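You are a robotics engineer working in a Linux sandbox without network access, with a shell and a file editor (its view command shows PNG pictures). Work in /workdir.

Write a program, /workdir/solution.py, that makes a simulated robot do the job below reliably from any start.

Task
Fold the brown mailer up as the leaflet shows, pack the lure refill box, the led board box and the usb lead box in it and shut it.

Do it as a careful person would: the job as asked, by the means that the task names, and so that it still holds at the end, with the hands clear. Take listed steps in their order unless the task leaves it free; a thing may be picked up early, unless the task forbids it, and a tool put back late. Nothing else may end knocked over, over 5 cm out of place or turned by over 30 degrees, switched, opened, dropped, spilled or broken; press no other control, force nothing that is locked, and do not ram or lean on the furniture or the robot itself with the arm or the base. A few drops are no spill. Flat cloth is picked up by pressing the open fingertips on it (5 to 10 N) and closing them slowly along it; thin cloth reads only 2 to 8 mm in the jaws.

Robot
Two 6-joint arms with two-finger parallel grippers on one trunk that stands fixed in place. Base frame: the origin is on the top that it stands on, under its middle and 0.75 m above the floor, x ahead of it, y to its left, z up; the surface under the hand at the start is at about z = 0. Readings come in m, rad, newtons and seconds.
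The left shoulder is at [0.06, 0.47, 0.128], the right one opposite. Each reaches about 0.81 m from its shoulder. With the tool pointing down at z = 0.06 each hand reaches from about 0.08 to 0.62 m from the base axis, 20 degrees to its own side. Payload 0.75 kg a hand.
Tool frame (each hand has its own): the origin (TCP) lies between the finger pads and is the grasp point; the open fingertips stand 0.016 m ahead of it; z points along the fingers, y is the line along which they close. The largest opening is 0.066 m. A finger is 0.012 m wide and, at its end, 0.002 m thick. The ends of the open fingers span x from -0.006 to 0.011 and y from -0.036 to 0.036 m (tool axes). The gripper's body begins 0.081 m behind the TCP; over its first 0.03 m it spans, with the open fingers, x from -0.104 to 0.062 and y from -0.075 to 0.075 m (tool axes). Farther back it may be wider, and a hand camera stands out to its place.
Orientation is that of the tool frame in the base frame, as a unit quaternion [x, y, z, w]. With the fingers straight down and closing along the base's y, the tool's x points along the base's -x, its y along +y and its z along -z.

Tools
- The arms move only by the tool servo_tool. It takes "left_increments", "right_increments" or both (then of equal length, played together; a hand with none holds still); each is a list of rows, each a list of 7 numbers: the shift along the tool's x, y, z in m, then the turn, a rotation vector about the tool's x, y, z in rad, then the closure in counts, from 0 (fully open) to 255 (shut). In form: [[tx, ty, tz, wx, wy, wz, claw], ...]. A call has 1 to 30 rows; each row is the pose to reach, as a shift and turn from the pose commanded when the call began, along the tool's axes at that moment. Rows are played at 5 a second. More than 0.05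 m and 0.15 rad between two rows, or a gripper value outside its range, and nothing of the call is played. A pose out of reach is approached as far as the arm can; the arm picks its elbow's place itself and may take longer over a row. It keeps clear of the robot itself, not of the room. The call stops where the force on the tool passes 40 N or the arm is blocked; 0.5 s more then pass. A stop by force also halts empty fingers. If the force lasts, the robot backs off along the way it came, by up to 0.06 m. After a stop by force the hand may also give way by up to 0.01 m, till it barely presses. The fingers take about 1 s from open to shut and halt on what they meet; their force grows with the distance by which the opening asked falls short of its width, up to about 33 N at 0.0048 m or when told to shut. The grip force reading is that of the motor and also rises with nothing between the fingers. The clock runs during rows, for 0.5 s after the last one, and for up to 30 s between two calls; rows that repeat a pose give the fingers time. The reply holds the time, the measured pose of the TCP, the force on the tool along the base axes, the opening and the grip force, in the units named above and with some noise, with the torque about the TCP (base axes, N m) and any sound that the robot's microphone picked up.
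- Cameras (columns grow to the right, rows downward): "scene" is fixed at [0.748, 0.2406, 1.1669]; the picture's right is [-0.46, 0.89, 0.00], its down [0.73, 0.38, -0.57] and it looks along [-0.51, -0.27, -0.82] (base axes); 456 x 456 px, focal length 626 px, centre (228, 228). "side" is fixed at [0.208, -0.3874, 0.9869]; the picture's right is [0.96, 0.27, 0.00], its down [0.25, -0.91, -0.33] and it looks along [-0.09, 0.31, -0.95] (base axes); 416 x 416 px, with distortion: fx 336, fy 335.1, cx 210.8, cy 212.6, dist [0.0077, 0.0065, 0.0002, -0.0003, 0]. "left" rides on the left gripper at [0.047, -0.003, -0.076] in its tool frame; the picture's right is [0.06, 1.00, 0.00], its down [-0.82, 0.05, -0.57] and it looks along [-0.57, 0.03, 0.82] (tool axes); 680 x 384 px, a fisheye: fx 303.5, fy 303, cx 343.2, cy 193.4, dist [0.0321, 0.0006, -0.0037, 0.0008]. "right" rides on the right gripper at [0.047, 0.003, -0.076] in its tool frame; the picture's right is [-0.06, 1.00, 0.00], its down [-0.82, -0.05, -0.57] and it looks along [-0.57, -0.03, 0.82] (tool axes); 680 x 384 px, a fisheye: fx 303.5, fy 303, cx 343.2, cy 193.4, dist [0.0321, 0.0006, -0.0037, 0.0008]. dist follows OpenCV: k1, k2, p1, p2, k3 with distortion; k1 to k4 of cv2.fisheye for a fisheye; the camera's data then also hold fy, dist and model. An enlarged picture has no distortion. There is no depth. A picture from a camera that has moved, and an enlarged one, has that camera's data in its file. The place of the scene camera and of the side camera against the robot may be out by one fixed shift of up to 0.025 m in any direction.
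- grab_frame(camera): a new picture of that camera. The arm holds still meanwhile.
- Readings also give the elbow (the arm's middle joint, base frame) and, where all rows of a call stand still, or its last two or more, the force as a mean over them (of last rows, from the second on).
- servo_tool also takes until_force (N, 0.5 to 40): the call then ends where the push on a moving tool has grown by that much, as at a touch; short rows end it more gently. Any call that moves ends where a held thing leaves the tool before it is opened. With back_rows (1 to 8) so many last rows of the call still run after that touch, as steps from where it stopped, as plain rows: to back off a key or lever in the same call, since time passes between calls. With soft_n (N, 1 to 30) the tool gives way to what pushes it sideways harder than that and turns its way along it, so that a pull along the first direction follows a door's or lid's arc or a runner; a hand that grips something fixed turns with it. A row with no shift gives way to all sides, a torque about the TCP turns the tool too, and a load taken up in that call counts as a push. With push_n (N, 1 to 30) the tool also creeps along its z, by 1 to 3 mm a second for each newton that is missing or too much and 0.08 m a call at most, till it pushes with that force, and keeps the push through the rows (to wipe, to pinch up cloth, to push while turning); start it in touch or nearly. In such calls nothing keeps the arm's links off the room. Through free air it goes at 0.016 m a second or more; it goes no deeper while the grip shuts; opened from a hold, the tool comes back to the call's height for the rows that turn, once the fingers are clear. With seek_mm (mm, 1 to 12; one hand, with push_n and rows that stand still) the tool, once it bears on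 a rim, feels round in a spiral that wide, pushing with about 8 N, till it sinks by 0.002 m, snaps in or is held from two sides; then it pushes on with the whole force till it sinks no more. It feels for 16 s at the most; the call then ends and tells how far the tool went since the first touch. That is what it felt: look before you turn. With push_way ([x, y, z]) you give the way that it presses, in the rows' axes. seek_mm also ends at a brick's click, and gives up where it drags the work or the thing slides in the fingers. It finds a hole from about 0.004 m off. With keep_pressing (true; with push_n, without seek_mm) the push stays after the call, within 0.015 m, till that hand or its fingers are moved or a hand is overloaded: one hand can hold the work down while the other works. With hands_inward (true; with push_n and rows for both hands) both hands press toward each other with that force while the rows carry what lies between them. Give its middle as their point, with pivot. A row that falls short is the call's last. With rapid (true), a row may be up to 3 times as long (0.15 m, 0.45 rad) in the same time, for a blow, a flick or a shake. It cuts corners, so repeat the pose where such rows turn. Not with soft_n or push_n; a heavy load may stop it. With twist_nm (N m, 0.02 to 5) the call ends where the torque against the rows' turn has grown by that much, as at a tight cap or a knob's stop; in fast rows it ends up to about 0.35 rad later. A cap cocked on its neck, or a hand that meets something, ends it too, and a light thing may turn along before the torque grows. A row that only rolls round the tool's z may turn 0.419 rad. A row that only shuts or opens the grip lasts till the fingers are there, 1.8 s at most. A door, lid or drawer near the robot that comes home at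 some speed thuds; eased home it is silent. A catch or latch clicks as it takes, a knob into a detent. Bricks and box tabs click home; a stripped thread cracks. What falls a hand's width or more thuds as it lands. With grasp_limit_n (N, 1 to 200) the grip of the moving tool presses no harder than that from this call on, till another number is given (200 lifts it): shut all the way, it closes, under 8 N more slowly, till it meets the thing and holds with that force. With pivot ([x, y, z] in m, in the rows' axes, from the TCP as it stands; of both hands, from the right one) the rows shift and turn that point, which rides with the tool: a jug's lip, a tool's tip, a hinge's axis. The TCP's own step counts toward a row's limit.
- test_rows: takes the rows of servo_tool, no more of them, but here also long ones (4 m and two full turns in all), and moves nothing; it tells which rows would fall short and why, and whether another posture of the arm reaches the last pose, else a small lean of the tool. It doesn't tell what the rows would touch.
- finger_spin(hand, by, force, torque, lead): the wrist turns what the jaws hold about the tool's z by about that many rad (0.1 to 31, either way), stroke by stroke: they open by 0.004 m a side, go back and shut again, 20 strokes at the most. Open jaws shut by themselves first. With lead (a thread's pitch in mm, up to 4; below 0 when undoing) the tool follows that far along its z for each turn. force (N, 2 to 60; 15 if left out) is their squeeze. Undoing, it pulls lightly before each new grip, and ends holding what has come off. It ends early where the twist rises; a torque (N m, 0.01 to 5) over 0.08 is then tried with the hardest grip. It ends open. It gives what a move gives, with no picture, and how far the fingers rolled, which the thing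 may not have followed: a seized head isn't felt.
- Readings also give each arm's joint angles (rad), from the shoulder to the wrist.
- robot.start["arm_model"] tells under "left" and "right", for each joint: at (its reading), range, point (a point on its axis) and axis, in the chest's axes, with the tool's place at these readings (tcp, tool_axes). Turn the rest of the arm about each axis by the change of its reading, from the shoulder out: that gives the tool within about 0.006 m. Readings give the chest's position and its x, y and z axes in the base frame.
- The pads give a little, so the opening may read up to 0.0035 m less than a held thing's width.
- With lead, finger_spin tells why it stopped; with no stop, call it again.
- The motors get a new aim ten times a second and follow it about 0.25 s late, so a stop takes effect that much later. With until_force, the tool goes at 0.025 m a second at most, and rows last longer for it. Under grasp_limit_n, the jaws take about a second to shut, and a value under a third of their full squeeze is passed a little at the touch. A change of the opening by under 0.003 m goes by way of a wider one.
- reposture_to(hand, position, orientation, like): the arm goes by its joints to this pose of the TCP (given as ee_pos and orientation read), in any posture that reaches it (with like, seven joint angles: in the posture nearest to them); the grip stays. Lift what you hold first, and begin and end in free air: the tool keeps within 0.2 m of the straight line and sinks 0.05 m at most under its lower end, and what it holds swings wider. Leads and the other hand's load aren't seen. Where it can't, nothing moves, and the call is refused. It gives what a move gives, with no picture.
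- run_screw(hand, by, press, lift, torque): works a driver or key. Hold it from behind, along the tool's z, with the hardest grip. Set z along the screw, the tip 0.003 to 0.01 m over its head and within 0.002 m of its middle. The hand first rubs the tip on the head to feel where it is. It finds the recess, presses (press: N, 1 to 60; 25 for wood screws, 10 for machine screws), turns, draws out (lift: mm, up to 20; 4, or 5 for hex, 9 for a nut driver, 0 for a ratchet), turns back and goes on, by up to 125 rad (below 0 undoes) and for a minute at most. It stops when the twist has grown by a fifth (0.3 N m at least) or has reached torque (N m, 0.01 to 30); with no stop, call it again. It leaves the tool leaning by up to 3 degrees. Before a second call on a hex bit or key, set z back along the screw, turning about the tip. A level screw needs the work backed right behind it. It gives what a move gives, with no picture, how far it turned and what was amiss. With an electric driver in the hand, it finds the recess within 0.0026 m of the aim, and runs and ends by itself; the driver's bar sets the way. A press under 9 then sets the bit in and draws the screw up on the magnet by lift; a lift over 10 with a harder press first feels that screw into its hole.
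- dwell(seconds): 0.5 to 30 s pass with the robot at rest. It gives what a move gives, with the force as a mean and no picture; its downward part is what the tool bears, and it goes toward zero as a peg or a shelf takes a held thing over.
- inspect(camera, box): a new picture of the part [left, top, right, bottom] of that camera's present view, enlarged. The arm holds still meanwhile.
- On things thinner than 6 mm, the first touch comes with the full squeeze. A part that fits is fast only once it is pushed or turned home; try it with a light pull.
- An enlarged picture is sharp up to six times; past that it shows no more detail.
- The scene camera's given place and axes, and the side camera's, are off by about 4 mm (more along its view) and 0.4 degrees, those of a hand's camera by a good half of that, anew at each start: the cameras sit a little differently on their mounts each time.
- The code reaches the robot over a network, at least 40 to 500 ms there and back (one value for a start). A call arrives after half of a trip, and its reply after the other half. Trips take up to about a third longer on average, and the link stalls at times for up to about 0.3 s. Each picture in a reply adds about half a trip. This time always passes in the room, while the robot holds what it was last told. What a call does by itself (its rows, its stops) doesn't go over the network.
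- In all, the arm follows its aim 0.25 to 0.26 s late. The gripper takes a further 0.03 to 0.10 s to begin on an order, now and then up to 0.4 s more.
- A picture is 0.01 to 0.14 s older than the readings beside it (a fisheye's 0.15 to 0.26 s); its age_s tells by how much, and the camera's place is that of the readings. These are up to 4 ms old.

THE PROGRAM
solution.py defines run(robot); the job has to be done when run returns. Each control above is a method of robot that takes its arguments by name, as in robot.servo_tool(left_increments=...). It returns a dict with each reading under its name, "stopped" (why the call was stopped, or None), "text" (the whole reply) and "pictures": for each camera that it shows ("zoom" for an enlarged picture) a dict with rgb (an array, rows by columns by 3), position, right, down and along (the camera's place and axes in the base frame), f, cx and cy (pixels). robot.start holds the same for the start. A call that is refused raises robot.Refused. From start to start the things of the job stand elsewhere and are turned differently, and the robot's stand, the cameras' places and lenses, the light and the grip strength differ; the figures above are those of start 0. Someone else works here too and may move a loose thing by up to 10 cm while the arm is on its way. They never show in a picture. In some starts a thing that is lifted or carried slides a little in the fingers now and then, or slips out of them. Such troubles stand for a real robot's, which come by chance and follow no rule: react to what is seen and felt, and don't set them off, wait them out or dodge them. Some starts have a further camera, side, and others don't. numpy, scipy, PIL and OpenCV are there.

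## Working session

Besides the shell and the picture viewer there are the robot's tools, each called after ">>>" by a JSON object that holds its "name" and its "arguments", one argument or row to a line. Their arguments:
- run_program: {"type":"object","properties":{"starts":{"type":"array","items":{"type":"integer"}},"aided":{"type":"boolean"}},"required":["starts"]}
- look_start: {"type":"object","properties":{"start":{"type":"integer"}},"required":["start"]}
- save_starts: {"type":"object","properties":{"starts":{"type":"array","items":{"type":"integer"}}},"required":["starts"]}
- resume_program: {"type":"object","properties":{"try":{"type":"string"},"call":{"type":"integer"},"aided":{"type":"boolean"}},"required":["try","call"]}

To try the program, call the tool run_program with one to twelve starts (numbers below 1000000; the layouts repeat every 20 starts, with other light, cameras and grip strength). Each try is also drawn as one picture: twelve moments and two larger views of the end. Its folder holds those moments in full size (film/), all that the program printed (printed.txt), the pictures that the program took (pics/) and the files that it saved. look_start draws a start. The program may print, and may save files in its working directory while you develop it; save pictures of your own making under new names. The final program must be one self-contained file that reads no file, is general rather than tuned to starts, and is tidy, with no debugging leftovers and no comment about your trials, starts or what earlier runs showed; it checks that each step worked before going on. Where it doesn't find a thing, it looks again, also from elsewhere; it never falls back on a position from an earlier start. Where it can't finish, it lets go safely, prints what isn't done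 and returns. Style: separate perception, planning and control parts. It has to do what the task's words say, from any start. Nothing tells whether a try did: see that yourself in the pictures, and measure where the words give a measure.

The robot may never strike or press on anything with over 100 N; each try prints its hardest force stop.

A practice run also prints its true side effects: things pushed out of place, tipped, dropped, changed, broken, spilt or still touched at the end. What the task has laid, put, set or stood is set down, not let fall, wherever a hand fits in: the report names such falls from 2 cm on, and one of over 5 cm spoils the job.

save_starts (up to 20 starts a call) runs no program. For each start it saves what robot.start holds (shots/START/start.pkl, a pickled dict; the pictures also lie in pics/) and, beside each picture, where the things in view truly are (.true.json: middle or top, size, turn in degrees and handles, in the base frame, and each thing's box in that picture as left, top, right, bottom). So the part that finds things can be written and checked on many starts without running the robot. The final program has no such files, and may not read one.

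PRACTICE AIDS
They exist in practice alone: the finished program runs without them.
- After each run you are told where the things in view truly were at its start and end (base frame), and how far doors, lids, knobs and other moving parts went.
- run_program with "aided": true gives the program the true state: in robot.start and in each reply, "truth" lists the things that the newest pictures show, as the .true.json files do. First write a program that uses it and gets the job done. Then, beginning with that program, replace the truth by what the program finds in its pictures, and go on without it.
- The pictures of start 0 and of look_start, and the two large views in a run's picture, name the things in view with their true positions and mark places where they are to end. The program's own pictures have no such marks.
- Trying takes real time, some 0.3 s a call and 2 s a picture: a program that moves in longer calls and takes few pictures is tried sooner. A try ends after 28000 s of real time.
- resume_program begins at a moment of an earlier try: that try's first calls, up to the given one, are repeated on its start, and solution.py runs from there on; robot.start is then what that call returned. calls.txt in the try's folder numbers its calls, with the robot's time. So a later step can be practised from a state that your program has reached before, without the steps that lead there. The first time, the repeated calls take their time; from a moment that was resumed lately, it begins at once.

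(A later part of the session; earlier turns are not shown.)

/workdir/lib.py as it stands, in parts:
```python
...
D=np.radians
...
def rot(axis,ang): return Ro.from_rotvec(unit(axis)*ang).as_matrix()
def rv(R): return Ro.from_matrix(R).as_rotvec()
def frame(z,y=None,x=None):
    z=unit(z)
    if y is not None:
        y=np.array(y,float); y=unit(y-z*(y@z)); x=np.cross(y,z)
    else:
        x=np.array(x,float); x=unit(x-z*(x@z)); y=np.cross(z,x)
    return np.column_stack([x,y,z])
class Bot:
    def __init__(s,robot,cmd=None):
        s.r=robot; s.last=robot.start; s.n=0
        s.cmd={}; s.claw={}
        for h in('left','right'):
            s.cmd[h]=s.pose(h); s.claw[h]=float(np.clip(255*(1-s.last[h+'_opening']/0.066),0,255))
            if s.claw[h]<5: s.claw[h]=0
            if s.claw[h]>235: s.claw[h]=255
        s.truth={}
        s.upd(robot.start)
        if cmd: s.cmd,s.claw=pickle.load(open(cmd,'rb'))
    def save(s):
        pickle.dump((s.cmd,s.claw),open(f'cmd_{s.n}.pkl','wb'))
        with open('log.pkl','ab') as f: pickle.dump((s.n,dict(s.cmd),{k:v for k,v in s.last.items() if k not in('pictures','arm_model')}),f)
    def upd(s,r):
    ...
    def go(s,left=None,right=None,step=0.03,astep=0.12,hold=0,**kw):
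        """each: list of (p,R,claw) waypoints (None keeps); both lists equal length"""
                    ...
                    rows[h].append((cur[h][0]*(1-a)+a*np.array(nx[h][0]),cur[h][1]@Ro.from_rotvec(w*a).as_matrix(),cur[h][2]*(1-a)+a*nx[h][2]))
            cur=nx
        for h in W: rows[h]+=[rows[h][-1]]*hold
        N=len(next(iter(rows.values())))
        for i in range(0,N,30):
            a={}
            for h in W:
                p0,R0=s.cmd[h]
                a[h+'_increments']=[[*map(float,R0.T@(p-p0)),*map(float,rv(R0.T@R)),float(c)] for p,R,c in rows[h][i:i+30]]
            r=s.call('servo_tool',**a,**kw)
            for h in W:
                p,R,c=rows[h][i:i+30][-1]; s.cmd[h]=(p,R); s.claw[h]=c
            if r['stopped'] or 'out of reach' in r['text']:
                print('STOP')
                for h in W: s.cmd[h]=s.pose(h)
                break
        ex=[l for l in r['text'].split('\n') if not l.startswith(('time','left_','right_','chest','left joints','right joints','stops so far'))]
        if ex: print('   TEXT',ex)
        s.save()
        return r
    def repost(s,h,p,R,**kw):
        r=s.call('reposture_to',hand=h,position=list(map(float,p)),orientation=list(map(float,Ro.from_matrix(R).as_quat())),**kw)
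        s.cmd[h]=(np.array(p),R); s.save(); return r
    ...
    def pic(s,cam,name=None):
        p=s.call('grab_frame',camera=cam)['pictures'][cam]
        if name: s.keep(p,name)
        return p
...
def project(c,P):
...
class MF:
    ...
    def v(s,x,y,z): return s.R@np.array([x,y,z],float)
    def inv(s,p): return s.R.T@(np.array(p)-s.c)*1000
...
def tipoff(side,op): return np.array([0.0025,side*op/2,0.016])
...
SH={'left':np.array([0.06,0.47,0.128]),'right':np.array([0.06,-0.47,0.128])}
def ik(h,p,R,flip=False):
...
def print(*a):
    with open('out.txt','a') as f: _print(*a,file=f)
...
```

```bash
cd /workdir; cat >> lib.py <<'E'
def fk(h,q):
    s=1 if h=='right' else -1
    A=rot([0,0,1],s*q[0]); o=[SH[h]]; ax=[np.array([0,0,s*1.])]
    o.append(SH[h]); ax.append(A[:,1])
    e=SH[h]+0.3059*(A@rot([0,1,0],q[1]+0.1974))[:,2]
    o.append(e); ax.append(A[:,1])
    F=A@rot([0,1,0],q[1]+q[3]); w=e+0.3*F[:,2]
    o.append(w); ax.append(s*F[:,2])
    G=F@rot([0,0,1],s*q[4]); o.append(w); ax.append(G[:,1])
    R=G@rot([0,1,0],q[5])@rot([0,0,1],s*q[6]); o.append(w); ax.append(s*R[:,2])
    p=w+0.1997*R[:,2]
    J=np.array([[*np.cross(a,p-c),*a] for a,c in zip(ax,o)]).T
    return p,R,J
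def readlog(d):
    L=[]
    with open(d+'/log.pkl','rb') as f:
        while True:
            try: L.append(pickle.load(f))
            except EOFError: return L
E
cat > id1.py <<'E'
from lib import *
from builtins import print
L=readlog('runs/009_start8')
I=[0,1,3,4,5,6]
for h in ('left',):
  pq=None
  for n,cmd,r in L:
    p=np.array(r[h+'_ee_pos']);R=Ro.from_quat(r[h+'_orientation']).as_matrix()
    q=ik(h,p,R); qc=ik(h,*cmd[h]); J=fk(h,q)[2]
    tau=-J.T@np.r_[r.get(h+'_mean force',r[h+'_force']),r[h+'_torque']]
    if pq is not None and (n<29 or 92<n<106 or n>131): print(n,'dc',np.round((qc-pq)[I]*1000).astype(int),'e',np.round((qc-q)[I]*1000).astype(int),'tau',tau.round(2),((p-cmd[h][0])*1000).round(1),round(p[2]*1000,1), r[h+'_force'] if n>131 else '')
    pq=qc
E
python3 id1.py
```

```text
2 dc [ 0  0 -7 -1  7  2] e [ 6  4 -6 12 -1 -3] tau [-0.35 -0.32 -1.45  0.04 -0.75  0.02] [ 1.6  4.2 -1.1] 150.8 
3 dc [ 0  0 -7 -1  7  2] e [ 2  2 -5 12  1 -3] tau [ 0.04 -0.12 -1.06  0.13 -0.55  0.01] [ 1.1  3.1 -1.6] 152.2 
4 dc [ 0  0 -7 -1  7  2] e [ 0  2 -7 10  2 -5] tau [ 0.05 -0.25 -1.16  0.16 -0.54  0.03] [ 0.2  2.3 -1.8] 154.0 
5 dc [ 0  0 -7 -1  7  2] e [-1  2 -8 10  2 -4] tau [-0.14 -0.36 -1.24  0.09 -0.56  0.04] [-0.5  2.5 -2.3] 155.4 
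6 dc [ 0  0 -7 -1  6  2] e [ 0  3 -9  8  4 -2] tau [-0.12 -0.37 -1.41  0.07 -0.66 -0.01] [-0.3  2.3 -2.2] 157.4 
7 dc [  0   0 -13  -2  13   3] e [-1  1 -7 10  1 -4] tau [ 0.03 -0.55 -1.38  0.13 -0.51  0.  ] [-0.3  2.2 -2.2] 161.3 
8 dc [  0   0 -14  -1  13   3] e [-2  1 -5 10  0 -5] tau [-0.11 -0.41 -1.28  0.05 -0.59 -0.  ] [-0.4  1.9 -1.7] 165.6 
9 dc [  0   0 -14  -1  13   3] e [-2  2 -8 10  2 -3] tau [-0.01 -0.56 -1.61  0.16 -0.68  0.01] [-0.6  2.2 -2.4] 168.8 
10 dc [0 0 0 0 0 0] e [-2  1 -6 10  3 -4] tau [-0.02 -0.35 -1.18  0.12 -0.55  0.  ] [-0.3  1.7 -1.9] 169.3 
11 dc [ -8  -5  11   7 -15 -13] e [-5 -3  4 13 -5 -7] tau [-0.06  0.31  0.59 -0.06  0.13  0.01] [ 0.2  0.3 -0.7] 169.7 
12 dc [ -8  -5  11   8 -15 -13] e [ -9  -9   8  20  -8 -11] tau [-0.07  0.23  0.71 -0.07  0.27 -0.02] [ 0.3 -0.4 -1.8] 167.8 
13 dc [ -8  -5  11   8 -15 -13] e [ -9 -14   5  19  -2  -9] tau [0.41 0.13 1.04 0.13 0.53 0.02] [ 0.5 -0.8 -4.2] 164.6 
14 dc [ -8  -5  10   8 -15 -14] e [-10 -18   5  21  -3 -15] tau [-0.03  0.53  1.71 -0.13  0.76  0.04] [ 0.5 -0.5 -6. ] 162.0 
15 dc [ -8  -5  10   9 -14 -14] e [ -8 -21   1  20  -2 -10] tau [-0.16 -0.22  1.05 -0.15  0.69  0.02] [ 0.3  0.1 -8.1] 159.1 
16 dc [-14  -3  11  11 -15 -22] e [-12 -23   5  23  -1 -21] tau [ 0.4  -0.06  1.24  0.11  0.78  0.04] [ 0.4 -1.2 -7.9] 157.7 
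17 dc [-14  -2  11  12 -15 -22] e [-10 -24   7  23  -6 -20] tau [ 0.23  0.18  1.59 -0.09  0.84 -0.02] [ 0.4 -0.5 -7.9] 156.1 
18 dc [-14  -2  11  12 -15 -23] e [ -8 -25   8  20  -7 -14] tau [ 0.   -0.01  1.59 -0.21  0.92 -0.03] [ 0.8 -0.5 -7.6] 154.8 
19 dc [0 0 0 0 0 0] e [ -8 -23   5  20  -2 -11] tau [ 0.21 -0.07  1.27 -0.08  0.77 -0.03] [ 1.  -0.4 -7.9] 154.5 
20 dc [ 4 -3  6 -1 -5  3] e [ -3 -24   7  17  -2  -6] tau [ 0.36 -0.14  1.37 -0.02  0.89  0.02] [ 2.4 -0.2 -7.3] 154.1 
21 dc [ 4 -3  6 -1 -5  3] e [ -4 -25  10  17  -4  -6] tau [ 0.17 -0.15  1.16 -0.06  0.72  0.01] [ 2.3 -0.7 -6.8] 153.7 
22 dc [ 4 -3  6 -1 -5  3] e [ -6 -23   4  17   0  -6] tau [ 0.35 -0.12  1.24 -0.02  0.79 -0.  ] [ 1.4 -0.4 -7.7] 151.8 
23 dc [ 4 -3  6 -1 -5  3] e [ -6 -25   8  19  -4  -8] tau [ 0.11 -0.21  1.18 -0.14  0.76 -0.02] [ 1.8 -0.3 -7.5] 151.1 
24 dc [ 4 -3  6 -1 -5  3] e [ -5 -25  10  19  -6  -8] tau [ 0.16 -0.16  1.15 -0.05  0.69  0.03] [ 2.1 -0.4 -6.9] 150.7 
25 dc [ 9 -6 13 -1 -9  7] e [  0 -24   7  16  -4  -2] tau [-0.1  -0.17  1.38 -0.23  0.88  0.  ] [ 2.7  0.5 -7. ] 148.8 
26 dc [ 9 -5 12 -1 -9  7] e [ -2 -22   5  18  -4  -5] tau [ 0.38  0.03  1.31 -0.01  0.75  0.  ] [ 2.   0.9 -7. ] 146.9 
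27 dc [ 9 -5 12 -1 -9  8] e [ -2 -21   5  18  -4  -5] tau [ 0.24  0.05  1.52 -0.16  0.88 -0.05] [ 1.9  0.8 -6.9] 145.1 
28 dc [0 0 0 0 0 0] e [ -3 -20   3  18  -4  -3] tau [ 0.32  0.01  1.31 -0.07  0.81 -0.02] [ 1.4  1.  -7. ] 145.0 
93 dc [0 0 0 0 0 0] e [ -4   1  -1  19  -1 -14] tau [-0.27 -0.28 -1.47  0.19 -0.78  0.03] [ 0.9  1.8 -1.3] 209.6 
94 dc [-461 -102  367  468 -252 -593] e [-10 -12   0  20   3 -13] tau [ 0.17 -0.2   1.05 -0.24  0.59  0.02] [-1.3 -0.5 -6.3] 165.9 
95 dc [0 0 0 0 0 0] e [ -8 -11  -4  15   5  -8] tau [ 0.36 -0.12  1.15 -0.2   0.64  0.02] [-1.3 -0.1 -6.7] 165.5 
96 dc [ 373   -8 -202 -501  -82  669] e [  1  -2 -16   6   3   0] tau [-0.28 -0.36 -0.91  0.02 -0.51  0.02] [-1.1  2.9 -7.1] 206.7 
97 dc [0 0 0 0 0 0] e [ -6  -3 -10  17   5  -9] tau [ 0.01 -0.52 -1.17  0.09 -0.51 -0.02] [-0.8  1.4 -5.5] 208.3 
98 dc [-214  -93  236  109  179 -654] e [-12 -16   2  15   9 -14] tau [ 0.25  0.03  1.58 -0.15  1.06  0.03] [ 0.9 -1.6 -5. ] 151.6 
99 dc [0 0 0 0 0 0] e [-10 -15   1  15   6 -15] tau [ 0.16 -0.13  1.17 -0.12  0.88 -0.01] [ 0.6 -0.8 -5.1] 151.5 
100 dc [ 545  101 -192 -596  196 1306] e [ -4   7 -17  11   5  -8] tau [ 0.15 -0.13 -1.07 -0.1  -0.57 -0.03] [-0.8  3.5 -2.5] 167.8 
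101 dc [0 0 0 0 0 0] e [ -7   6 -15  14   4 -11] tau [ 0.31 -0.19 -1.19 -0.01 -0.57 -0.01] [-0.9  2.9 -2.1] 168.2 
102 dc [-468 -100  274  607 -338 -829] e [-12 -10  11  29  -4 -22] tau [-0.    0.13  0.82 -0.12  0.32  0.02] [ 1.2 -0.4 -1.3] 133.6 
103 dc [0 0 0 0 0 0] e [ -8  -9   7  20  -3 -16] tau [ 0.01  0.16  0.94 -0.15  0.39 -0.01] [ 0.9 -0.1 -1.6] 133.3 
104 dc [  92  236  -79  246 -193 -133] e [  0  10  -8  31  -4 -20] tau [-0.17 -0.12 -1.08  0.21 -0.61  0.03] [-1.2  5.  -1. ] 102.1 
105 dc [0 0 0 0 0 0] e [  0   6  -5  20  -3 -13] tau [-0.16 -0.01 -1.07  0.2  -0.65  0.02] [-0.8  3.5 -1.2] 101.9 
132 dc [-207  104   97  679 -136 -547] e [ -6   6   1  25   3 -15] tau [-0.08  0.62  0.34 -0.02  0.02  0.03] [1.1 0.4 1.7] 36.7 [-0.9, 0.9, 2.1]
133 dc [ 0  5  2  3 -7 -3] e [ -5   6   2  23   0 -16] tau [-0.48  0.73  0.15 -0.13 -0.32  0.02] [1.  0.4 2. ] 35.0 [-1.6, 0.1, 2.7]
134 dc [ 0  5  2  3 -7 -4] e [ -4   7   3  23  -2 -18] tau [ 0.11  0.33 -0.07  0.07 -0.19  0.01] [1.4 0.4 2.4] 33.4 [-0.3, 1.0, 1.4]
135 dc [ 0  5  2  3 -7 -4] e [ -3   8   4  24  -4 -19] tau [-0.25  0.88  0.84 -0.12  0.08  0.03] [1.5 0.4 3. ] 32.0 [0.0, -0.9, 2.5]
136 dc [ 0  5  2  3 -7 -4] e [ -4   8   6  25  -6 -20] tau [-0.16  0.65  0.78 -0.13  0.13 -0.02] [1.8 0.  3.5] 30.5 [0.3, -1.1, 1.8]
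137 dc [ 0  5  2  3 -7 -4] e [ -4   6   9  26  -9 -20] tau [-0.12  0.77  0.67 -0.07  0.03  0.02] [ 1.9 -0.3  3.5] 28.5 [0.1, -0.5, 2.3]
138 dc [ 0  5  2  3 -7 -4] e [ -4   8   4  25  -3 -19] tau [-0.15  0.89  0.97 -0.06  0.17  0.06] [1.8 0.  3.3] 26.3 [0.5, -1.0, 2.4]
139 dc [ 0  5  2  3 -6 -4] e [ -4   7   5  26  -2 -23] tau [-0.11  0.77  0.4  -0.04 -0.11  0.02] [ 2.1 -0.1  3.1] 24.1 [-0.4, 0.2, 2.5]
140 dc [ 0  5  2  3 -6 -4] e [ -3   8   2  25  -2 -21] tau [-0.04  0.67  0.75 -0.1   0.14 -0.01] [1.4 0.6 2.7] 21.7 [0.5, -0.8, 1.8]
141 dc [ 0  5  2  3 -6 -4] e [ -3   9   3  26  -4 -22] tau [-0.03  1.02  0.99 -0.08  0.13  0.02] [1.5 0.6 3.2] 20.2 [0.6, -0.7, 2.9]
142 dc [ 0  5  2  3 -6 -4] e [ -3   9   4  27  -4 -22] tau [-0.11  0.65  0.62 -0.09  0.04  0.  ] [1.7 0.4 3.3] 18.3 [0.2, -0.6, 1.9]
143 dc [ 0  5  2  3 -6 -4] e [ -3  10   3  27  -3 -21] tau [-0.36  1.54  0.99 -0.21 -0.06  0.01] [1.9 0.3 3.6] 16.6 [-0.8, -0.4, 4.6]
144 dc [ 0  5  2  3 -6 -4] e [ -3  14   5  30  -9 -25] tau [ 0.32  2.62  0.67 -0.01 -0.53 -0.03] [2.  0.2 5.3] 16.3 [-1.5, 3.5, 8.9]
145 dc [  3 -13  -4 -25   3  21] e [0 0 0 0 0 0] tau [ 0.32  2.13  1.25 -0.01  0.11  0.01] [0. 0. 0.] 16.0 [0.1, 1.3, 6.1]
146 dc [ 0  5  2  3 -6 -4] e [ 0  5  2  0 -5 -1] tau [ 0.    1.22 -0.17 -0.01 -0.55 -0.03] [ 0.1 -0.5  2.3] 16.3 [-1.9, 2.5, 4.7]
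147 dc [ 0 -5 -2 -3  6  4] e [ 1  1  0 -7  1  6] tau [ 0.05  0.7   0.24  0.02 -0.04  0.02] [ 0.2 -0.6  0.6] 16.6 [-0.4, 0.8, 2.1]
148 dc [ 0 -5 -2 -3  6  4] e [  1  -4  -2 -10   5  10] tau [ 0.2   0.19  0.49 -0.03  0.32 -0.03] [-0.2 -0.4 -1.4] 16.6 [0.9, -0.5, -0.1]
149 dc [ 0 -5 -2 -3  7  4] e [ 1 -9 -2 -9  5  9] tau [ 0.06 -0.26  0.01 -0.06  0.17 -0.04] [-0.8  0.3 -3.5] 16.5 [0.3, -0.4, -1.2]
150 dc [ 0 -5 -2 -3  7  4] e [  1 -13  -4  -8   4  11] tau [ 0.03 -0.02  0.59 -0.03  0.42  0.01] [-1.7  1.3 -5.4] 16.6 [1.1, -1.4, -0.9]
151 dc [ 0 -5 -2 -3  7  4] e [  0 -17  -6  -7   4   9] tau [-0.03 -0.61 -0.11 -0.02  0.19 -0.03] [-2.6  2.1 -7.6] 16.4 [0.4, -0.9, -2.2]
152 dc [ 0 -5 -2 -3  7  4] e [  0 -19  -8  -5   4   7] tau [ 0.19 -0.92 -0.59  0.11  0.07 -0.01] [-3.3  3.  -8.8] 17.2 [0.4, 0.2, -2.9]
153 dc [ 0 -5 -2 -3  7  4] e [  0 -20  -8  -5   3   6] tau [-0.15 -0.83 -0.58 -0.01  0.   -0.01] [-3.5  3.  -9.2] 18.8 [-0.4, -0.3, -2.6]
154 dc [ 0 -5 -2 -3  7  4] e [  2 -21  -7  -9   3  10] tau [-0.22 -1.01 -0.75 -0.03 -0.09 -0.03] [-3.1  2.9 -9.2] 20.8 [-0.6, -0.4, -2.9]
155 dc [ 0 -5 -2 -3  7  3] e [  2 -19  -7  -8   1  10] tau [ 0.02 -0.67  0.02  0.    0.31  0.  ] [-3.1  3.  -8.6] 23.4 [0.9, -1.2, -2.6]
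156 dc [ 0 -5 -2 -3  7  3] e [  0 -19 -10  -5   5   6] tau [ 0.02 -0.83 -0.38 -0.02  0.11 -0.06] [-3.4  2.9 -9.1] 24.9 [0.3, -0.6, -2.7]
157 dc [ 0 -5 -2 -3  7  3] e [  1 -20  -8  -9   4  14] tau [ 0.15 -0.88 -0.6   0.09  0.03 -0.01] [-3.1  2.7 -9. ] 27.0 [0.3, 0.2, -2.7]
158 dc [ 0 -5 -2 -3  7  3] e [  2 -20 -10 -10   7  16] tau [ 0.18 -0.63 -0.22  0.07  0.18 -0.02] [-3.2  3.  -9.7] 28.3 [0.7, -0.3, -2.2]
159 dc [ 0 -4 -2 -3  7  3] e [  1 -21  -6  -8   3  13] tau [ 0.04 -1.16 -0.83  0.08  0.01 -0.02] [-2.7  2.2 -8.8] 31.2 [0.0, 0.0, -3.5]
160 dc [ 0 -4 -2 -2  7  3] e [  1 -23  -5  -5   2  11] tau [-0.02 -1.01 -0.62  0.06  0.07  0.01] [-2.6  2.4 -9.4] 32.6 [0.1, -0.3, -3.2]
```

```bash
cd /workdir; cat > solution.py <<'E'
import sys; sys.path.insert(0,'/workdir')
from lib import *
def run(robot):
    b=Bot(robot)
    rng=np.random.default_rng(0)
    R0={'left':frame(z=[0,-.3,-1],y=[1,0.5,0]),'right':frame(z=[0,.3,-1],y=[-1,0.5,0])}
    for P0 in ({'left':np.array([.2,.22,.12]),'right':np.array([.2,-.22,.12])},{'left':np.array([.25,-.03,.12]),'right':np.array([.25,-.32,.12])},{'right':np.array([.25,.03,.12]),'left':np.array([.25,.32,.12])}):
      for h in (['right','left'] if P0['left'][1]<0 else P0): b.repost(h,P0[h],R0[h])
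      for it in range(10):
        d=rng.normal(size=3)*0.015; w=rng.normal(size=3)*0.12
        T={h:(P0[h]+d,Ro.from_rotvec(w).as_matrix()@R0[h],0) for h in P0}
        b.go(**T,step=0.005,astep=0.04)
E
```

```text
(no output)
```

>>> {"name": "run_program", "arguments": {
  "starts": [8,2]
}}

```text
start 8: the program crashed; ended at 60 s after 25 calls; force stops 0; side effects: none; picture: runs/010_start8/film.png
truly, at the start (base frame, m): brown mailer middle [0.206, -0.016, 0.002], turned -109.0 degrees; lure refill box middle [0.133, -0.321, 0.02], turned -94.0 degrees; brown mailer inside top [0.21, -0.018, 0.003], turned -109.0 degrees; led board box middle [0.221, -0.322, 0.02], turned -91.0 degrees; usb lead box middle [0.309, -0.322, 0.021], turned -87.0 degrees; spares board middle [0.221, -0.322, 0.006], turned -91.0 degrees; brown mailer right lid wing middle [0.338, -0.172, 0.002], turned to 0.0 degrees (shut 90.0, open 0.0); brown mailer right back ear middle [0.251, -0.153, 0.002], turned to 0.0 degrees (shut 90.0, open 0.0); brown mailer right inner wall middle [0.143, -0.2, 0.002], turned to 0.0 degrees (shut 90.0, open 0.0); brown mailer left inner wall middle [0.269, 0.167, 0.002], turned to 0.0 degrees (shut 90.0, open 0.0); brown mailer right wall top middle [0.154, -0.168, 0.002], turned to 0.0 degrees (shut 90.0, open 0.0); brown mailer right outer wall middle [0.166, -0.135, 0.002], turned to -0.0 degrees (shut 90.0, open 0.0); brown mailer left wall top middle [0.258, 0.135, 0.002], turned to 0.0 degrees (shut 90.0, open 0.0); brown mailer lid middle [0.371, -0.073, 0.002], turned to -0.0 degrees (shut 90.0, open 0.0); brown mailer tuck flap middle [0.449, -0.099, 0.002], turned to -0.0 degrees (shut 90.0, open 0.0); brown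 mailer back wall middle [0.29, -0.045, 0.002], turned to -0.0 degrees (shut 90.0, open 0.0)
truly, at the end (base frame, m): brown mailer middle [0.206, -0.016, 0.002], turned -109.0 degrees; lure refill box middle [0.133, -0.321, 0.02], turned -94.0 degrees; brown mailer inside top [0.21, -0.018, 0.003], turned -109.0 degrees; led board box middle [0.221, -0.322, 0.02], turned -91.0 degrees; usb lead box middle [0.309, -0.322, 0.021], turned -87.0 degrees; spares board middle [0.221, -0.322, 0.006], turned -91.0 degrees; brown mailer back wall middle [0.29, -0.045, 0.002], turned to -0.0 degrees (shut 90.0, open 0.0); brown mailer right back ear middle [0.251, -0.153, 0.002], turned to 0.0 degrees (shut 90.0, open 0.0); brown mailer lid middle [0.371, -0.073, 0.002], turned to -0.0 degrees (shut 90.0, open 0.0); brown mailer left back ear middle [0.325, 0.064, 0.002], turned to 0.0 degrees (shut 90.0, open 0.0); brown mailer right outer wall middle [0.166, -0.135, 0.002], turned to -0.0 degrees (shut 90.0, open 0.0); brown mailer front wall middle [0.123, 0.012, 0.002], turned to 0.0 degrees (shut 90.0, open 0.0); brown mailer left outer wall middle [0.246, 0.102, 0.002], turned to -0.0 degrees (shut 90.0, open 0.0); brown mailer right lid wing middle [0.338, -0.172, 0.002], turned to 0.0 degrees (shut 90.0, open 0.0); brown mailer right wall top middle [0.154, -0.168, 0.002], turned to 0.0 degrees (shut 90.0, open 0.0); brown mailer left lid wing middle [0.405, 0.027, 0.002], turned to 0.0 degrees (shut 90.0, open 0.0)
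truly, parts that move: brown mailer right lid wing turns from 90 (shut) to 0 (open) degrees: 0 at the start, 0 to 0 on the way, 0 at the end; brown mailer right back ear turns from 90 (shut) to 0 (open) degrees: 0 at the start, 0 to 0 on the way, 0 at the end; brown mailer right inner wall turns from 90 (shut) to 0 (open) degrees: 0 at the start, 0 to 0 on the way, 0 at the end; brown mailer left inner wall turns from 90 (shut) to 0 (open) degrees: 0 at the start, 0 to 0 on the way, 0 at the end; brown mailer right wall top turns from 90 (shut) to 0 (open) degrees: 0 at the start, 0 to 0 on the way, 0 at the end; brown mailer right outer wall turns from 90 (shut) to 0 (open) degrees: -0 at the start, -0 to -0 on the way, -0 at the end; brown mailer left wall top turns from 90 (shut) to 0 (open) degrees: 0 at the start, 0 to 0 on the way, 0 at the end; brown mailer lid turns from 90 (shut) to 0 (open) degrees: -0 at the start, -0 to -0 on the way, -0 at the end
Traceback (most recent call last):
  File "solution.py", line 8, in run
    for h in (['right','left'] if P0['left'][1]<0 else P0): b.repost(h,P0[h],R0[h])
                                                            ~~~~~~~~^^^^^^^^^^^^^^^
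  File "/workdir/lib.py", line 75, in repost
    r=s.call('reposture_to',hand=h,position=list(map(float,p)),orientation=list(map(float,Ro.from_matrix(R).as_quat())),**kw)
  File "/workdir/lib.py", line 35, in call
    r=s.upd(getattr(s.r,name)(**k)); return r
            ~~~~~~~~~~~~~~~~~^^^^^
Refused: it found no way there; nothing moved

start 2: the program crashed; ended at 57 s after 25 calls; force stops 0; side effects: none; picture: runs/010_start2/film.png
truly, at the start (base frame, m): brown mailer middle [0.231, 0.008, 0.002], turned -130.0 degrees; lure refill box middle [0.451, -0.34, 0.02], turned 81.0 degrees; brown mailer inside top [0.234, 0.006, 0.003], turned -130.0 degrees; led board box middle [0.363, -0.331, 0.02], turned 84.0 degrees; usb lead box middle [0.276, -0.323, 0.021], turned 88.0 degrees; spares board middle [0.363, -0.331, 0.006], turned 84.0 degrees; brown mailer left inner wall middle [0.355, 0.158, 0.002], turned to 0.0 degrees (shut 90.0, open 0.0); brown mailer right lid wing middle [0.299, -0.184, 0.002], turned to 0.0 degrees (shut 90.0, open 0.0); brown mailer left wall top middle [0.333, 0.131, 0.002], turned to 0.0 degrees (shut 90.0, open 0.0); brown mailer left front ear middle [0.238, 0.152, 0.002], turned to -0.0 degrees (shut 90.0, open 0.0); brown mailer tuck flap middle [0.429, -0.156, 0.002], turned to -0.0 degrees (shut 90.0, open 0.0); brown mailer left outer wall middle [0.311, 0.104, 0.002], turned to -0.0 degrees (shut 90.0, open 0.0); brown mailer right back ear middle [0.225, -0.136, 0.002], turned to 0.0 degrees (shut 90.0, open 0.0); brown mailer lid middle [0.366, -0.103, 0.002], turned to -0.0 degrees (shut 90.0, open 0.0)
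truly, at the end (base frame, m): brown mailer middle [0.231, 0.008, 0.002], turned -130.0 degrees; lure refill box middle [0.451, -0.34, 0.02], turned 81.0 degrees; brown mailer inside top [0.234, 0.006, 0.003], turned -130.0 degrees; led board box middle [0.363, -0.331, 0.02], turned 84.0 degrees; usb lead box middle [0.276, -0.323, 0.021], turned 88.0 degrees; brown mailer back wall middle [0.299, -0.048, 0.002], turned to -0.0 degrees (shut 90.0, open 0.0); brown mailer right back ear middle [0.225, -0.136, 0.002], turned to 0.0 degrees (shut 90.0, open 0.0); spares board middle [0.363, -0.331, 0.006], turned 84.0 degrees; brown mailer right outer wall middle [0.151, -0.088, 0.002], turned to -0.0 degrees (shut 90.0, open 0.0); brown mailer lid middle [0.366, -0.103, 0.002], turned to -0.0 degrees (shut 90.0, open 0.0); brown mailer front wall middle [0.164, 0.064, 0.002], turned to 0.0 degrees (shut 90.0, open 0.0); brown mailer right wall top middle [0.129, -0.115, 0.002], turned to 0.0 degrees (shut 90.0, open 0.0); brown mailer left back ear middle [0.371, 0.041, 0.002], turned to 0.0 degrees (shut 90.0, open 0.0); brown mailer right lid wing middle [0.299, -0.184, 0.002], turned to 0.0 degrees (shut 90.0, open 0.0); brown mailer left outer wall middle [0.311, 0.104, 0.002], turned to -0.0 degrees (shut 90.0, open 0.0); brown mailer right front ear middle [0.091, -0.025, 0.002], turned to -0.0 degrees (shut 90.0, open 0.0)
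truly, parts that move: brown mailer left inner wall turns from 90 (shut) to 0 (open) degrees: 0 at the start, 0 to 0 on the way, 0 at the end; brown mailer right lid wing turns from 90 (shut) to 0 (open) degrees: 0 at the start, 0 to 0 on the way, 0 at the end; brown mailer left wall top turns from 90 (shut) to 0 (open) degrees: 0 at the start, 0 to 0 on the way, 0 at the end; brown mailer left front ear turns from 90 (shut) to 0 (open) degrees: -0 at the start, -0 to -0 on the way, -0 at the end; brown mailer tuck flap turns from 90 (shut) to 0 (open) degrees: -0 at the start, -0 to -0 on the way, -0 at the end; brown mailer left outer wall turns from 90 (shut) to 0 (open) degrees: -0 at the start, -0 to -0 on the way, -0 at the end; brown mailer right back ear turns from 90 (shut) to 0 (open) degrees: 0 at the start, 0 to 0 on the way, 0 at the end; brown mailer lid turns from 90 (shut) to 0 (open) degrees: -0 at the start, -0 to -0 on the way, -0 at the end
Traceback (most recent call last):
  File "solution.py", line 8, in run
    for h in (['right','left'] if P0['left'][1]<0 else P0): b.repost(h,P0[h],R0[h])
                                                            ~~~~~~~~^^^^^^^^^^^^^^^
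  File "/workdir/lib.py", line 75, in repost
    r=s.call('reposture_to',hand=h,position=list(map(float,p)),orientation=list(map(float,Ro.from_matrix(R).as_quat())),**kw)
  File "/workdir/lib.py", line 35, in call
    r=s.upd(getattr(s.r,name)(**k)); return r
            ~~~~~~~~~~~~~~~~~^^^^^
Refused: it found no way there; nothing moved
```

```bash
cd /workdir; cat > id1.py <<'E'
from lib import *
from builtins import print
import glob
I=[0,1,3,4,5,6]
for d in sorted(glob.glob('runs/*'))[-2:]:
 L=readlog(d)
 for h in ('left','right'):
  pq=None;A=[]
  for n,cmd,r in L[1:]:
    p=np.array(r[h+'_ee_pos']);R=Ro.from_quat(r[h+'_orientation']).as_matrix()
    q=ik(h,p,R); qc=ik(h,*cmd[h]); J=fk(h,q)[2]
    if pq is not None and np.abs(qc-pq).max()>1e-6:
        w=p-0.2*R[:,2]; g=fk(h,q)[2]; Jw=g[:3]+np.cross(g[3:].T,-0.12*R[:,2]).T
        A.append(np.r_[(qc-pq)[I],(qc-q)[I],Jw[2],(np.array(r[h+'_joint angles'])-q)[I]])
    pq=qc
  A=np.array(A); print(d,h)
  for j in range(6):
    m=(np.abs(A[:,j])>0.025)&(np.abs(A[:,j])<0.5)
    X=np.column_stack([np.sign(A[m,j]),A[m,12+j],np.ones(m.sum())]); y=A[m,6+j]*1000
    c=np.linalg.solve(X.T@X+np.diag([0,1e-3,0]),X.T@y); print('  j',j,m.sum(),'fric,grav,const',c.round(1),'mean',y.mean().round(1),'res',(y-X@c).std().round(1),'enc-ik',(A[:,18+j]*1000).std().round(1))
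E
python3 id1.py
```

```text
runs/010_start2 left
  j 0 19 fric,grav,const [ 3.9  0.  -0.5] mean -0.3 res 1.5 enc-ik 1.0
  j 1 14 fric,grav,const [15.2 53.7  4. ] mean -19.0 res 2.9 enc-ik 0.6
  j 2 17 fric,grav,const [ 6.7 46.5  6.4] mean -8.8 res 4.2 enc-ik 1.0
  j 3 19 fric,grav,const [ 4.5 18.6  1.3] mean 1.7 res 3.2 enc-ik 1.6
  j 4 19 fric,grav,const [ 3.4 11.7  1.2] mean 1.8 res 4.7 enc-ik 1.3
  j 5 18 fric,grav,const [ 3.3  0.  -0.6] mean -0.2 res 4.1 enc-ik 1.7
runs/010_start2 right
  j 0 17 fric,grav,const [3.6 0.  0.5] mean 0.7 res 2.9 enc-ik 0.8
  j 1 18 fric,grav,const [11.7 61.   5.1] mean -12.4 res 2.5 enc-ik 0.8
  j 2 15 fric,grav,const [ 9.9 21.7 -0.6] mean -6.1 res 1.9 enc-ik 0.9
  j 3 19 fric,grav,const [ 3.3 40.3  0.4] mean 0.7 res 3.2 enc-ik 0.9
  j 4 18 fric,grav,const [ 6.5 -1.5  0.8] mean 0.8 res 2.3 enc-ik 1.2
  j 5 17 fric,grav,const [3.9 0.  0.4] mean 1.1 res 4.6 enc-ik 1.4
runs/010_start8 left
  j 0 19 fric,grav,const [4.3 0.  0.4] mean 0.6 res 2.2 enc-ik 0.8
  j 1 14 fric,grav,const [17.9 52.7  3.5] mean -19.5 res 3.2 enc-ik 0.7
  j 2 17 fric,grav,const [ 9.  39.7  5.6] mean -8.0 res 2.5 enc-ik 1.0
  j 3 19 fric,grav,const [ 4.7 51.8  2.5] mean 3.2 res 5.2 enc-ik 1.5
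  j 4 19 fric,grav,const [  5.  103.9   0.9] mean 0.2 res 3.7 enc-ik 1.3
  j 5 18 fric,grav,const [ 5.2  0.  -1.6] mean -1.1 res 5.7 enc-ik 1.8
runs/010_start8 right
  j 0 17 fric,grav,const [ 4.   0.  -1.2] mean -1.0 res 2.0 enc-ik 1.0
  j 1 18 fric,grav,const [14.4 26.2 -3.7] mean -13.3 res 2.1 enc-ik 0.7
  j 2 15 fric,grav,const [ 9.5 58.4 10.2] mean -5.9 res 1.6 enc-ik 1.2
  j 3 19 fric,grav,const [ 4.2 81.   1.5] mean 2.3 res 2.4 enc-ik 1.1
  j 4 18 fric,grav,const [  5.3 -21.2   0. ] mean 0.2 res 2.1 enc-ik 1.4
  j 5 17 fric,grav,const [ 5.4  0.  -1.6] mean -0.6 res 3.9 enc-ik 1.5
```

```bash
cd /workdir; cat > ctl.py <<'E'
import numpy as np, cv2, pickle, os, copy
from scipy.spatial.transform import Rotation as Ro
from lib import D,unit,rot,rv,frame,project,sheet,print,MF,tipoff,SH
UP=np.array([0,0,1.])
UPPER,FORE,HAND,CROOK=0.3059,0.3,0.1997,0.1974
def wrap(a): return (a+np.pi)%(2*np.pi)-np.pi
def Rz(a): c,s=np.cos(a),np.sin(a); return np.array([[c,-s,0],[s,c,0],[0,0,1]])
def Ry(a): c,s=np.cos(a),np.sin(a); return np.array([[c,0,s],[0,1,0],[-s,0,c]])
def ik(h,p,R,near=None):
    w=p-HAND*R[:,2]-SH[h]
    r=np.hypot(w[0],w[1]); d=np.hypot(r,w[2])
    e=np.arccos(np.clip((d*d-UPPER**2-FORE**2)/(2*UPPER*FORE),-1,1))
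    u=np.arctan2(r,w[2])-np.arctan2(FORE*np.sin(e),UPPER+FORE*np.cos(e))
    q1=np.arctan2(w[1],w[0]); Q=(Rz(q1)@Ry(u+e)).T@R
    q=np.array([q1,u-CROOK,e+CROOK,np.arctan2(Q[1,2],Q[0,2]),np.arccos(np.clip(Q[2,2],-1,1)),np.arctan2(Q[2,1],-Q[2,0])])
    if near is None: return q
    c=[near+wrap(x-near) for x in (q,q*[1,1,1,1,-1,1]+[0,0,0,np.pi,0,np.pi])]
    return min(c,key=lambda x:np.abs(x-near).sum())
def fk(h,q,jac=False):
    A=Rz(q[0]); e=SH[h]+UPPER*(A@Ry(q[1]+CROOK))[:,2]
    F=A@Ry(q[1]+q[2]); w=e+FORE*F[:,2]; G=F@Rz(q[3]); R=G@Ry(q[4])@Rz(q[5]); p=w+HAND*R[:,2]
    if not jac: return p,R
    ax=np.array([UP,A[:,1],A[:,1],F[:,2],G[:,1],R[:,2]]); o=np.array([SH[h],SH[h],e,w,w,w])
    return p,R,np.vstack([np.cross(ax,p-o).T,ax.T])
FRIC=np.array([4,14,8.5,4,4.5,4.5])*1e-3
KP=np.array([100,265,227,30,37,20.])
class Arm:
    def __init__(s,h,r):
        s.h=h; s.read(r); s.bias=np.zeros(6); s.slack=np.zeros(6); s.claw=0.
        s.cmd=(s.p,np.diag([-1.,1,-1])); s.goal=(s.p,s.R); s.f=np.zeros(3); s.fric=FRIC.copy()
    def read(s,r):
        h=s.h; s.p=np.array(r[h+'_ee_pos']); s.R=Ro.from_quat(r[h+'_orientation']).as_matrix()
        j=np.array(r[h+'_joint angles'])[[0,1,3,4,5,6]]*([1]*6 if h=='right' else [-1,1,1,-1,1,-1])
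        s.q=ik(h,s.p,s.R,j); s.F=np.array(r.get(h+'_mean force',r[h+'_force'])); s.op=r[h+'_opening']
    def sag(s,q):
        p,R,J=fk(s.h,q,True); lever=J[2]+np.cross(J[3:].T,-0.12*R[:,2])[:,2]
        return np.array([0,.042,.028,.04,.03,0])*lever+s.bias
    def command(s,path):
        q0=s.q; out=[]
        for p,R,c,f in path:
            q=ik(s.h,p,R,q0)
            s.slack=np.clip(s.slack+(q-q0)/0.0015,-1,1)
            e=s.sag(q)+s.fric*s.slack
            if np.any(f): e=e+fk(s.h,q,True)[2][:3].T@f/KP
            out.append((*fk(s.h,q+e),c)); q0=q
        return out
    def learn(s,q_before):
        e=ik(s.h,*s.cmd,s.q)-s.q; miss=e-s.sag(s.q)-s.fric*s.slack
        ok=(np.abs(s.slack)>0.99)&(np.abs(s.q-q_before)>0.002)
        s.bias+=np.where(ok,0.35*miss,0)
        s.fric=np.clip(s.fric+np.where(ok,0.2*miss*s.slack,0),0.5*FRIC,1.6*FRIC)
    def sync(s):
        e=ik(s.h,*s.cmd,s.q)-s.q; s.slack=np.clip((e-s.sag(s.q))/s.fric,-1,1)
class Bot:
    def __init__(s,robot,run=None,n=0):
        s.r=robot; s.last=robot.start; s.n=n; s.truth={}; s.cams={}; s.mem={}
        s.arm={h:Arm(h,s.last) for h in SH}
        s.cams={k:dict(v,size=v['rgb'].shape[0],rgb=None) for k,v in robot.start['pictures'].items() if k in('scene','side')}
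        if run:
            import glob
            s.arm,s.cams,s.truth,s.mem=pickle.load(open(glob.glob(f'/workdir/runs/{run}*/st/{n}.pkl')[0],'rb'))
        s.upd(robot.start); os.makedirs('st',exist_ok=True); s.L=s.arm['left']; s.R=s.arm['right']
    def save(s): pickle.dump((s.arm,s.cams,s.truth,s.mem),open(f'st/{s.n}.pkl','wb'))
    def upd(s,r):
        for t in s.truth.values(): t['old']=True
        for t in r.get('truth',[]): s.truth[t['name'].replace('brown mailer ','')]=t
        if 'time' in r:
            s.last=r
            for a in s.arm.values(): a.read(r)
        return r
    def call(s,name,**k):
        s.n+=1
        r=s.upd(getattr(s.r,name)(**k)); s.save(); return r
    def go(s,left=None,right=None,step=0.025,astep=0.11,hold=0,free=True,**kw):
        W={h:(w if isinstance(w,list) else [w]) for h,w in(('left',left),('right',right)) if w is not None}
        cur={h:(*s.arm[h].goal,s.arm[h].claw,s.arm[h].f) for h in W}; rows={h:[] for h in W}
        for i in range(max(len(w) for w in W.values())):
            nx={}
            for h in W:
                w=tuple(W[h][min(i,len(W[h])-1)]); w=w+(None,)*(4-len(w))
                nx[h]=tuple(c if v is None else np.array(v,float) for c,v in zip(cur[h],w))
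            n=max(max(np.linalg.norm(nx[h][0]-cur[h][0])/step,np.linalg.norm(rv(cur[h][1].T@nx[h][1]))/astep,np.linalg.norm(nx[h][3]-cur[h][3])/5) for h in W)
            n=max(1,int(np.ceil(n-1e-6)))
            for h in W:
                w=rv(cur[h][1].T@nx[h][1])
                for k in range(1,n+1):
                    a=k/n; mix=lambda j:cur[h][j]*(1-a)+a*nx[h][j]
                    rows[h].append((mix(0),cur[h][1]@Ro.from_rotvec(w*a).as_matrix(),mix(2),mix(3)))
            cur=nx
        for h in W: rows[h]+=[rows[h][-1]]*hold
        N=len(rows[h])
        for i in range(0,N,30):
            a={}; q0={}; C={}
            for h in W:
                A=s.arm[h]; p0,R0=A.cmd; q0[h]=A.q; C[h]=A.command(rows[h][i:i+30])
                a[h+'_increments']=[[*map(float,R0.T@(p-p0)),*map(float,rv(R0.T@R)),float(c)] for p,R,c in C[h]]
            r=s.call('servo_tool',**a,**kw)
            bad=r['stopped'] or 'out of reach' in r['text']
            for h in W:
                A=s.arm[h]; p,R,c,f=rows[h][i:i+30][-1]; A.goal=(p,R); A.claw=float(c); A.f=f; A.cmd=C[h][-1][:2]
                if bad: A.cmd=A.goal=(A.p,A.R); A.f=np.zeros(3)
                elif free and not np.any(f): A.learn(q0[h])
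                if bad or (free and not np.any(f)): A.sync()
            ex=[l for l in r['text'].split('\n') if not l.startswith(('time','left_','right_','chest','left joints','right joints','stops so far'))]
            if ex: print('   TEXT',s.n,ex)
            s.save()
            if bad: break
        return r
    def repost(s,h,p,R,**kw):
        r=s.call('reposture_to',hand=h,position=list(map(float,p)),orientation=list(map(float,Ro.from_matrix(R).as_quat())),**kw)
        A=s.arm[h]; A.cmd=(np.array(p),R); A.goal=(A.p,A.R); A.sync(); s.save(); return r
    def show(s,h,tag='',M=None,side=0):
        A=s.arm[h]; t=A.p+A.R@tipoff(side,A.op)
        print(f'[{s.n}] {tag} {h[0]} tip',(M.inv(t) if M else t*1000).round(1),'err',((M.R.T if M else np.eye(3))@(A.p-A.goal[0])*1000).round(1),'F',((M.R.T if M else np.eye(3))@A.F).round(1),'op',round(A.op*1000,1),s.angles())
    def pic(s,cam,name=None):
        p=s.call('grab_frame',camera=cam)['pictures'][cam]
        if name: s.keep(p,name)
        return p
    def keep(s,p,name):
        cv2.imwrite(name+'.png',p['rgb'][:,:,::-1]); pickle.dump((p,{k:v for k,v in s.last.items() if k!='pictures'},dict(s.truth)),open(name+'.pkl','wb'))
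    def zoom(s,cam,P,half,name=None):
        c=s.cams[cam]; u,v=project(c,P)[0]; w=min(half*c['f']/((P-c['position'])@c['along']),c['size']/2)
        n=c['size']; u=np.clip(u,w,n-w); v=np.clip(v,w,n-w)
        p=s.call('inspect',camera=cam,box=[int(u-w),int(v-w),int(u+w),int(v+w)])['pictures']['zoom']
        if name: s.keep(p,name)
        return p
    def angles(s):
        if 'brown mailer' not in s.truth: return ''
        m=s.truth['brown mailer']
        return '| '+' '.join(f"{''.join(w[0] for w in n.split()).upper()}={t['now']:.0f}{'?' if t.get('old') else ''}" for n,t in sorted(s.truth.items()) if 'now' in t and abs(t['now'])>0.5)+f" | {m['centre']} {m['yaw']:.0f} t{m['tilt']}"
    def M(s): t=s.truth['brown mailer']; return MF(t['centre'],t['yaw'])
E
cat > solution.py <<'E'
import sys; sys.path.insert(0,'/workdir')
from ctl import *
def run(robot):
    b=Bot(robot); M=b.M()
    Rr=frame(z=[0,0,-1],x=M.v(1,0,0)); 
    t=D(30)
    Rl=frame(z=M.v(np.sin(t),0,-np.cos(t)),y=M.v(np.cos(t),0,np.sin(t)))
    sd=1 if Rl[2,1]<0 else -1
    if Rl[0,0]>0: Rl=Rl@rot([0,0,1],np.pi); sd=-sd
    off=Rl@tipoff(sd,0.066)
    b.repost('left',M.p(-240,0,100)-off,Rl); b.repost('right',M.p(60,0,120),Rr)
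    b.go(right=(M.p(50,0,40),Rr,255),left=(M.p(-235,0,20)-off,Rl,0)); b.show('left','',M,sd); b.show('right','',M)
    b.go(right=(M.p(50,0,30),Rr,255),left=(M.p(-235,0,8)-off,Rl,0)); b.show('left','',M,sd); b.show('right','',M)
    b.go(right=(M.p(50,0,15),Rr,255),left=(M.p(-235,0,-7)-off,Rl,0),step=0.003,free=False); b.show('left','',M,sd); b.show('right','',M)
    z0=M.inv(b.L.p+b.L.R@tipoff(sd,b.L.op))[2]
    def to(x,z,**k): b.go(left=(M.p(x,0,z0+z)-off,Rl,0),step=0.002,free=False,**k); b.show('left',(x,z),M,sd)
    to(-235,0.5); to(-228,0.5); to(-222,0.5); to(-218,0.5); to(-214,0.5)
    b.pic('left','l0')
    for z in (2,4,7,10,15,20,30): to(-214+z*z/100,z)
    b.pic('left','l1')
    b.show('right','',M)
E
```

```text
(no output)
```

>>> {"name": "run_program", "arguments": {
  "starts": [8],
  "aided": true
}}

```text
start 8: the program ran to its end; ended at 26 s after 19 calls; force stops 0; side effects: mailer is still touched; mailer left inner is still touched; picture: runs/011_start8/film.png
truly, at the start (base frame, m): brown mailer middle [0.206, -0.016, 0.002], turned -109.0 degrees; lure refill box middle [0.133, -0.321, 0.02], turned -94.0 degrees; brown mailer inside top [0.21, -0.018, 0.003], turned -109.0 degrees; led board box middle [0.221, -0.322, 0.02], turned -91.0 degrees; usb lead box middle [0.309, -0.322, 0.021], turned -87.0 degrees; spares board middle [0.221, -0.322, 0.006], turned -91.0 degrees; brown mailer right lid wing middle [0.338, -0.172, 0.002], turned to 0.0 degrees (shut 90.0, open 0.0); brown mailer right back ear middle [0.251, -0.153, 0.002], turned to 0.0 degrees (shut 90.0, open 0.0); brown mailer right inner wall middle [0.143, -0.2, 0.002], turned to 0.0 degrees (shut 90.0, open 0.0); brown mailer left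 inner wall middle [0.269, 0.167, 0.002], turned to 0.0 degrees (shut 90.0, open 0.0); brown mailer right wall top middle [0.154, -0.168, 0.002], turned to 0.0 degrees (shut 90.0, open 0.0); brown mailer right outer wall middle [0.166, -0.135, 0.002], turned to -0.0 degrees (shut 90.0, open 0.0); brown mailer left wall top middle [0.258, 0.135, 0.002], turned to 0.0 degrees (shut 90.0, open 0.0); brown mailer lid middle [0.371, -0.073, 0.002], turned to -0.0 degrees (shut 90.0, open 0.0); brown mailer tuck flap middle [0.449, -0.099, 0.002], turned to -0.0 degrees (shut 90.0, open 0.0); brown mailer back wall middle [0.29, -0.045, 0.002], turned to -0.0 degrees (shut 90.0, open 0.0)
truly, at the end (base frame, m): brown mailer middle [0.206, -0.017, 0.002], turned -109.0 degrees; lure refill box middle [0.133, -0.321, 0.02], turned -94.0 degrees; brown mailer inside top [0.21, -0.018, 0.003], turned -109.0 degrees; led board box middle [0.221, -0.322, 0.02], turned -91.0 degrees; usb lead box middle [0.309, -0.322, 0.021], turned -87.0 degrees; brown mailer left inner wall middle [0.268, 0.163, 0.018], turned to 17.2 degrees (shut 90.0, open 0.0); brown mailer left wall top middle [0.258, 0.134, 0.002], turned to 12.2 degrees (shut 90.0, open 0.0); brown mailer right outer wall middle [0.165, -0.135, 0.002], turned to 0.0 degrees (shut 90.0, open 0.0); brown mailer back wall middle [0.29, -0.046, 0.002], turned to 0.0 degrees (shut 90.0, open 0.0); brown mailer left outer wall middle [0.247, 0.101, 0.001], turned to -0.1 degrees (shut 90.0, open 0.0); brown mailer right back ear middle [0.251, -0.154, 0.002], turned to 0.0 degrees (shut 90.0, open 0.0); brown mailer front wall middle [0.123, 0.012, 0.002], turned to 0.0 degrees (shut 90.0, open 0.0); brown mailer right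 wall top middle [0.154, -0.168, 0.002], turned to -0.0 degrees (shut 90.0, open 0.0); brown mailer right front ear middle [0.087, -0.098, 0.002], turned to 0.0 degrees (shut 90.0, open 0.0); brown mailer left back ear middle [0.326, 0.063, 0.002], turned to 0.0 degrees (shut 90.0, open 0.0); brown mailer left front ear middle [0.162, 0.12, 0.002], turned to -0.0 degrees (shut 90.0, open 0.0)
truly, parts that move: brown mailer right lid wing turns from 90 (shut) to 0 (open) degrees: 0 at the start, 0 to 0 on the way, 0 at the end; brown mailer right back ear turns from 90 (shut) to 0 (open) degrees: 0 at the start, 0 to 0 on the way, 0 at the end; brown mailer right inner wall turns from 90 (shut) to 0 (open) degrees: 0 at the start, 0 to 0 on the way, 0 at the end; brown mailer left inner wall turns from 90 (shut) to 0 (open) degrees: 0 at the start, 0 to 17.2 on the way, 17.2 at the end; brown mailer right wall top turns from 90 (shut) to 0 (open) degrees: 0 at the start, 0 to 0 on the way, -0 at the end; brown mailer right outer wall turns from 90 (shut) to 0 (open) degrees: -0 at the start, -0 to -0 on the way, 0 at the end; brown mailer left wall top turns from 90 (shut) to 0 (open) degrees: 0 at the start, 0 to 12.2 on the way, 12.2 at the end; brown mailer lid turns from 90 (shut) to 0 (open) degrees: -0 at the start, -0 to -0 on the way, -0 at the end
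```

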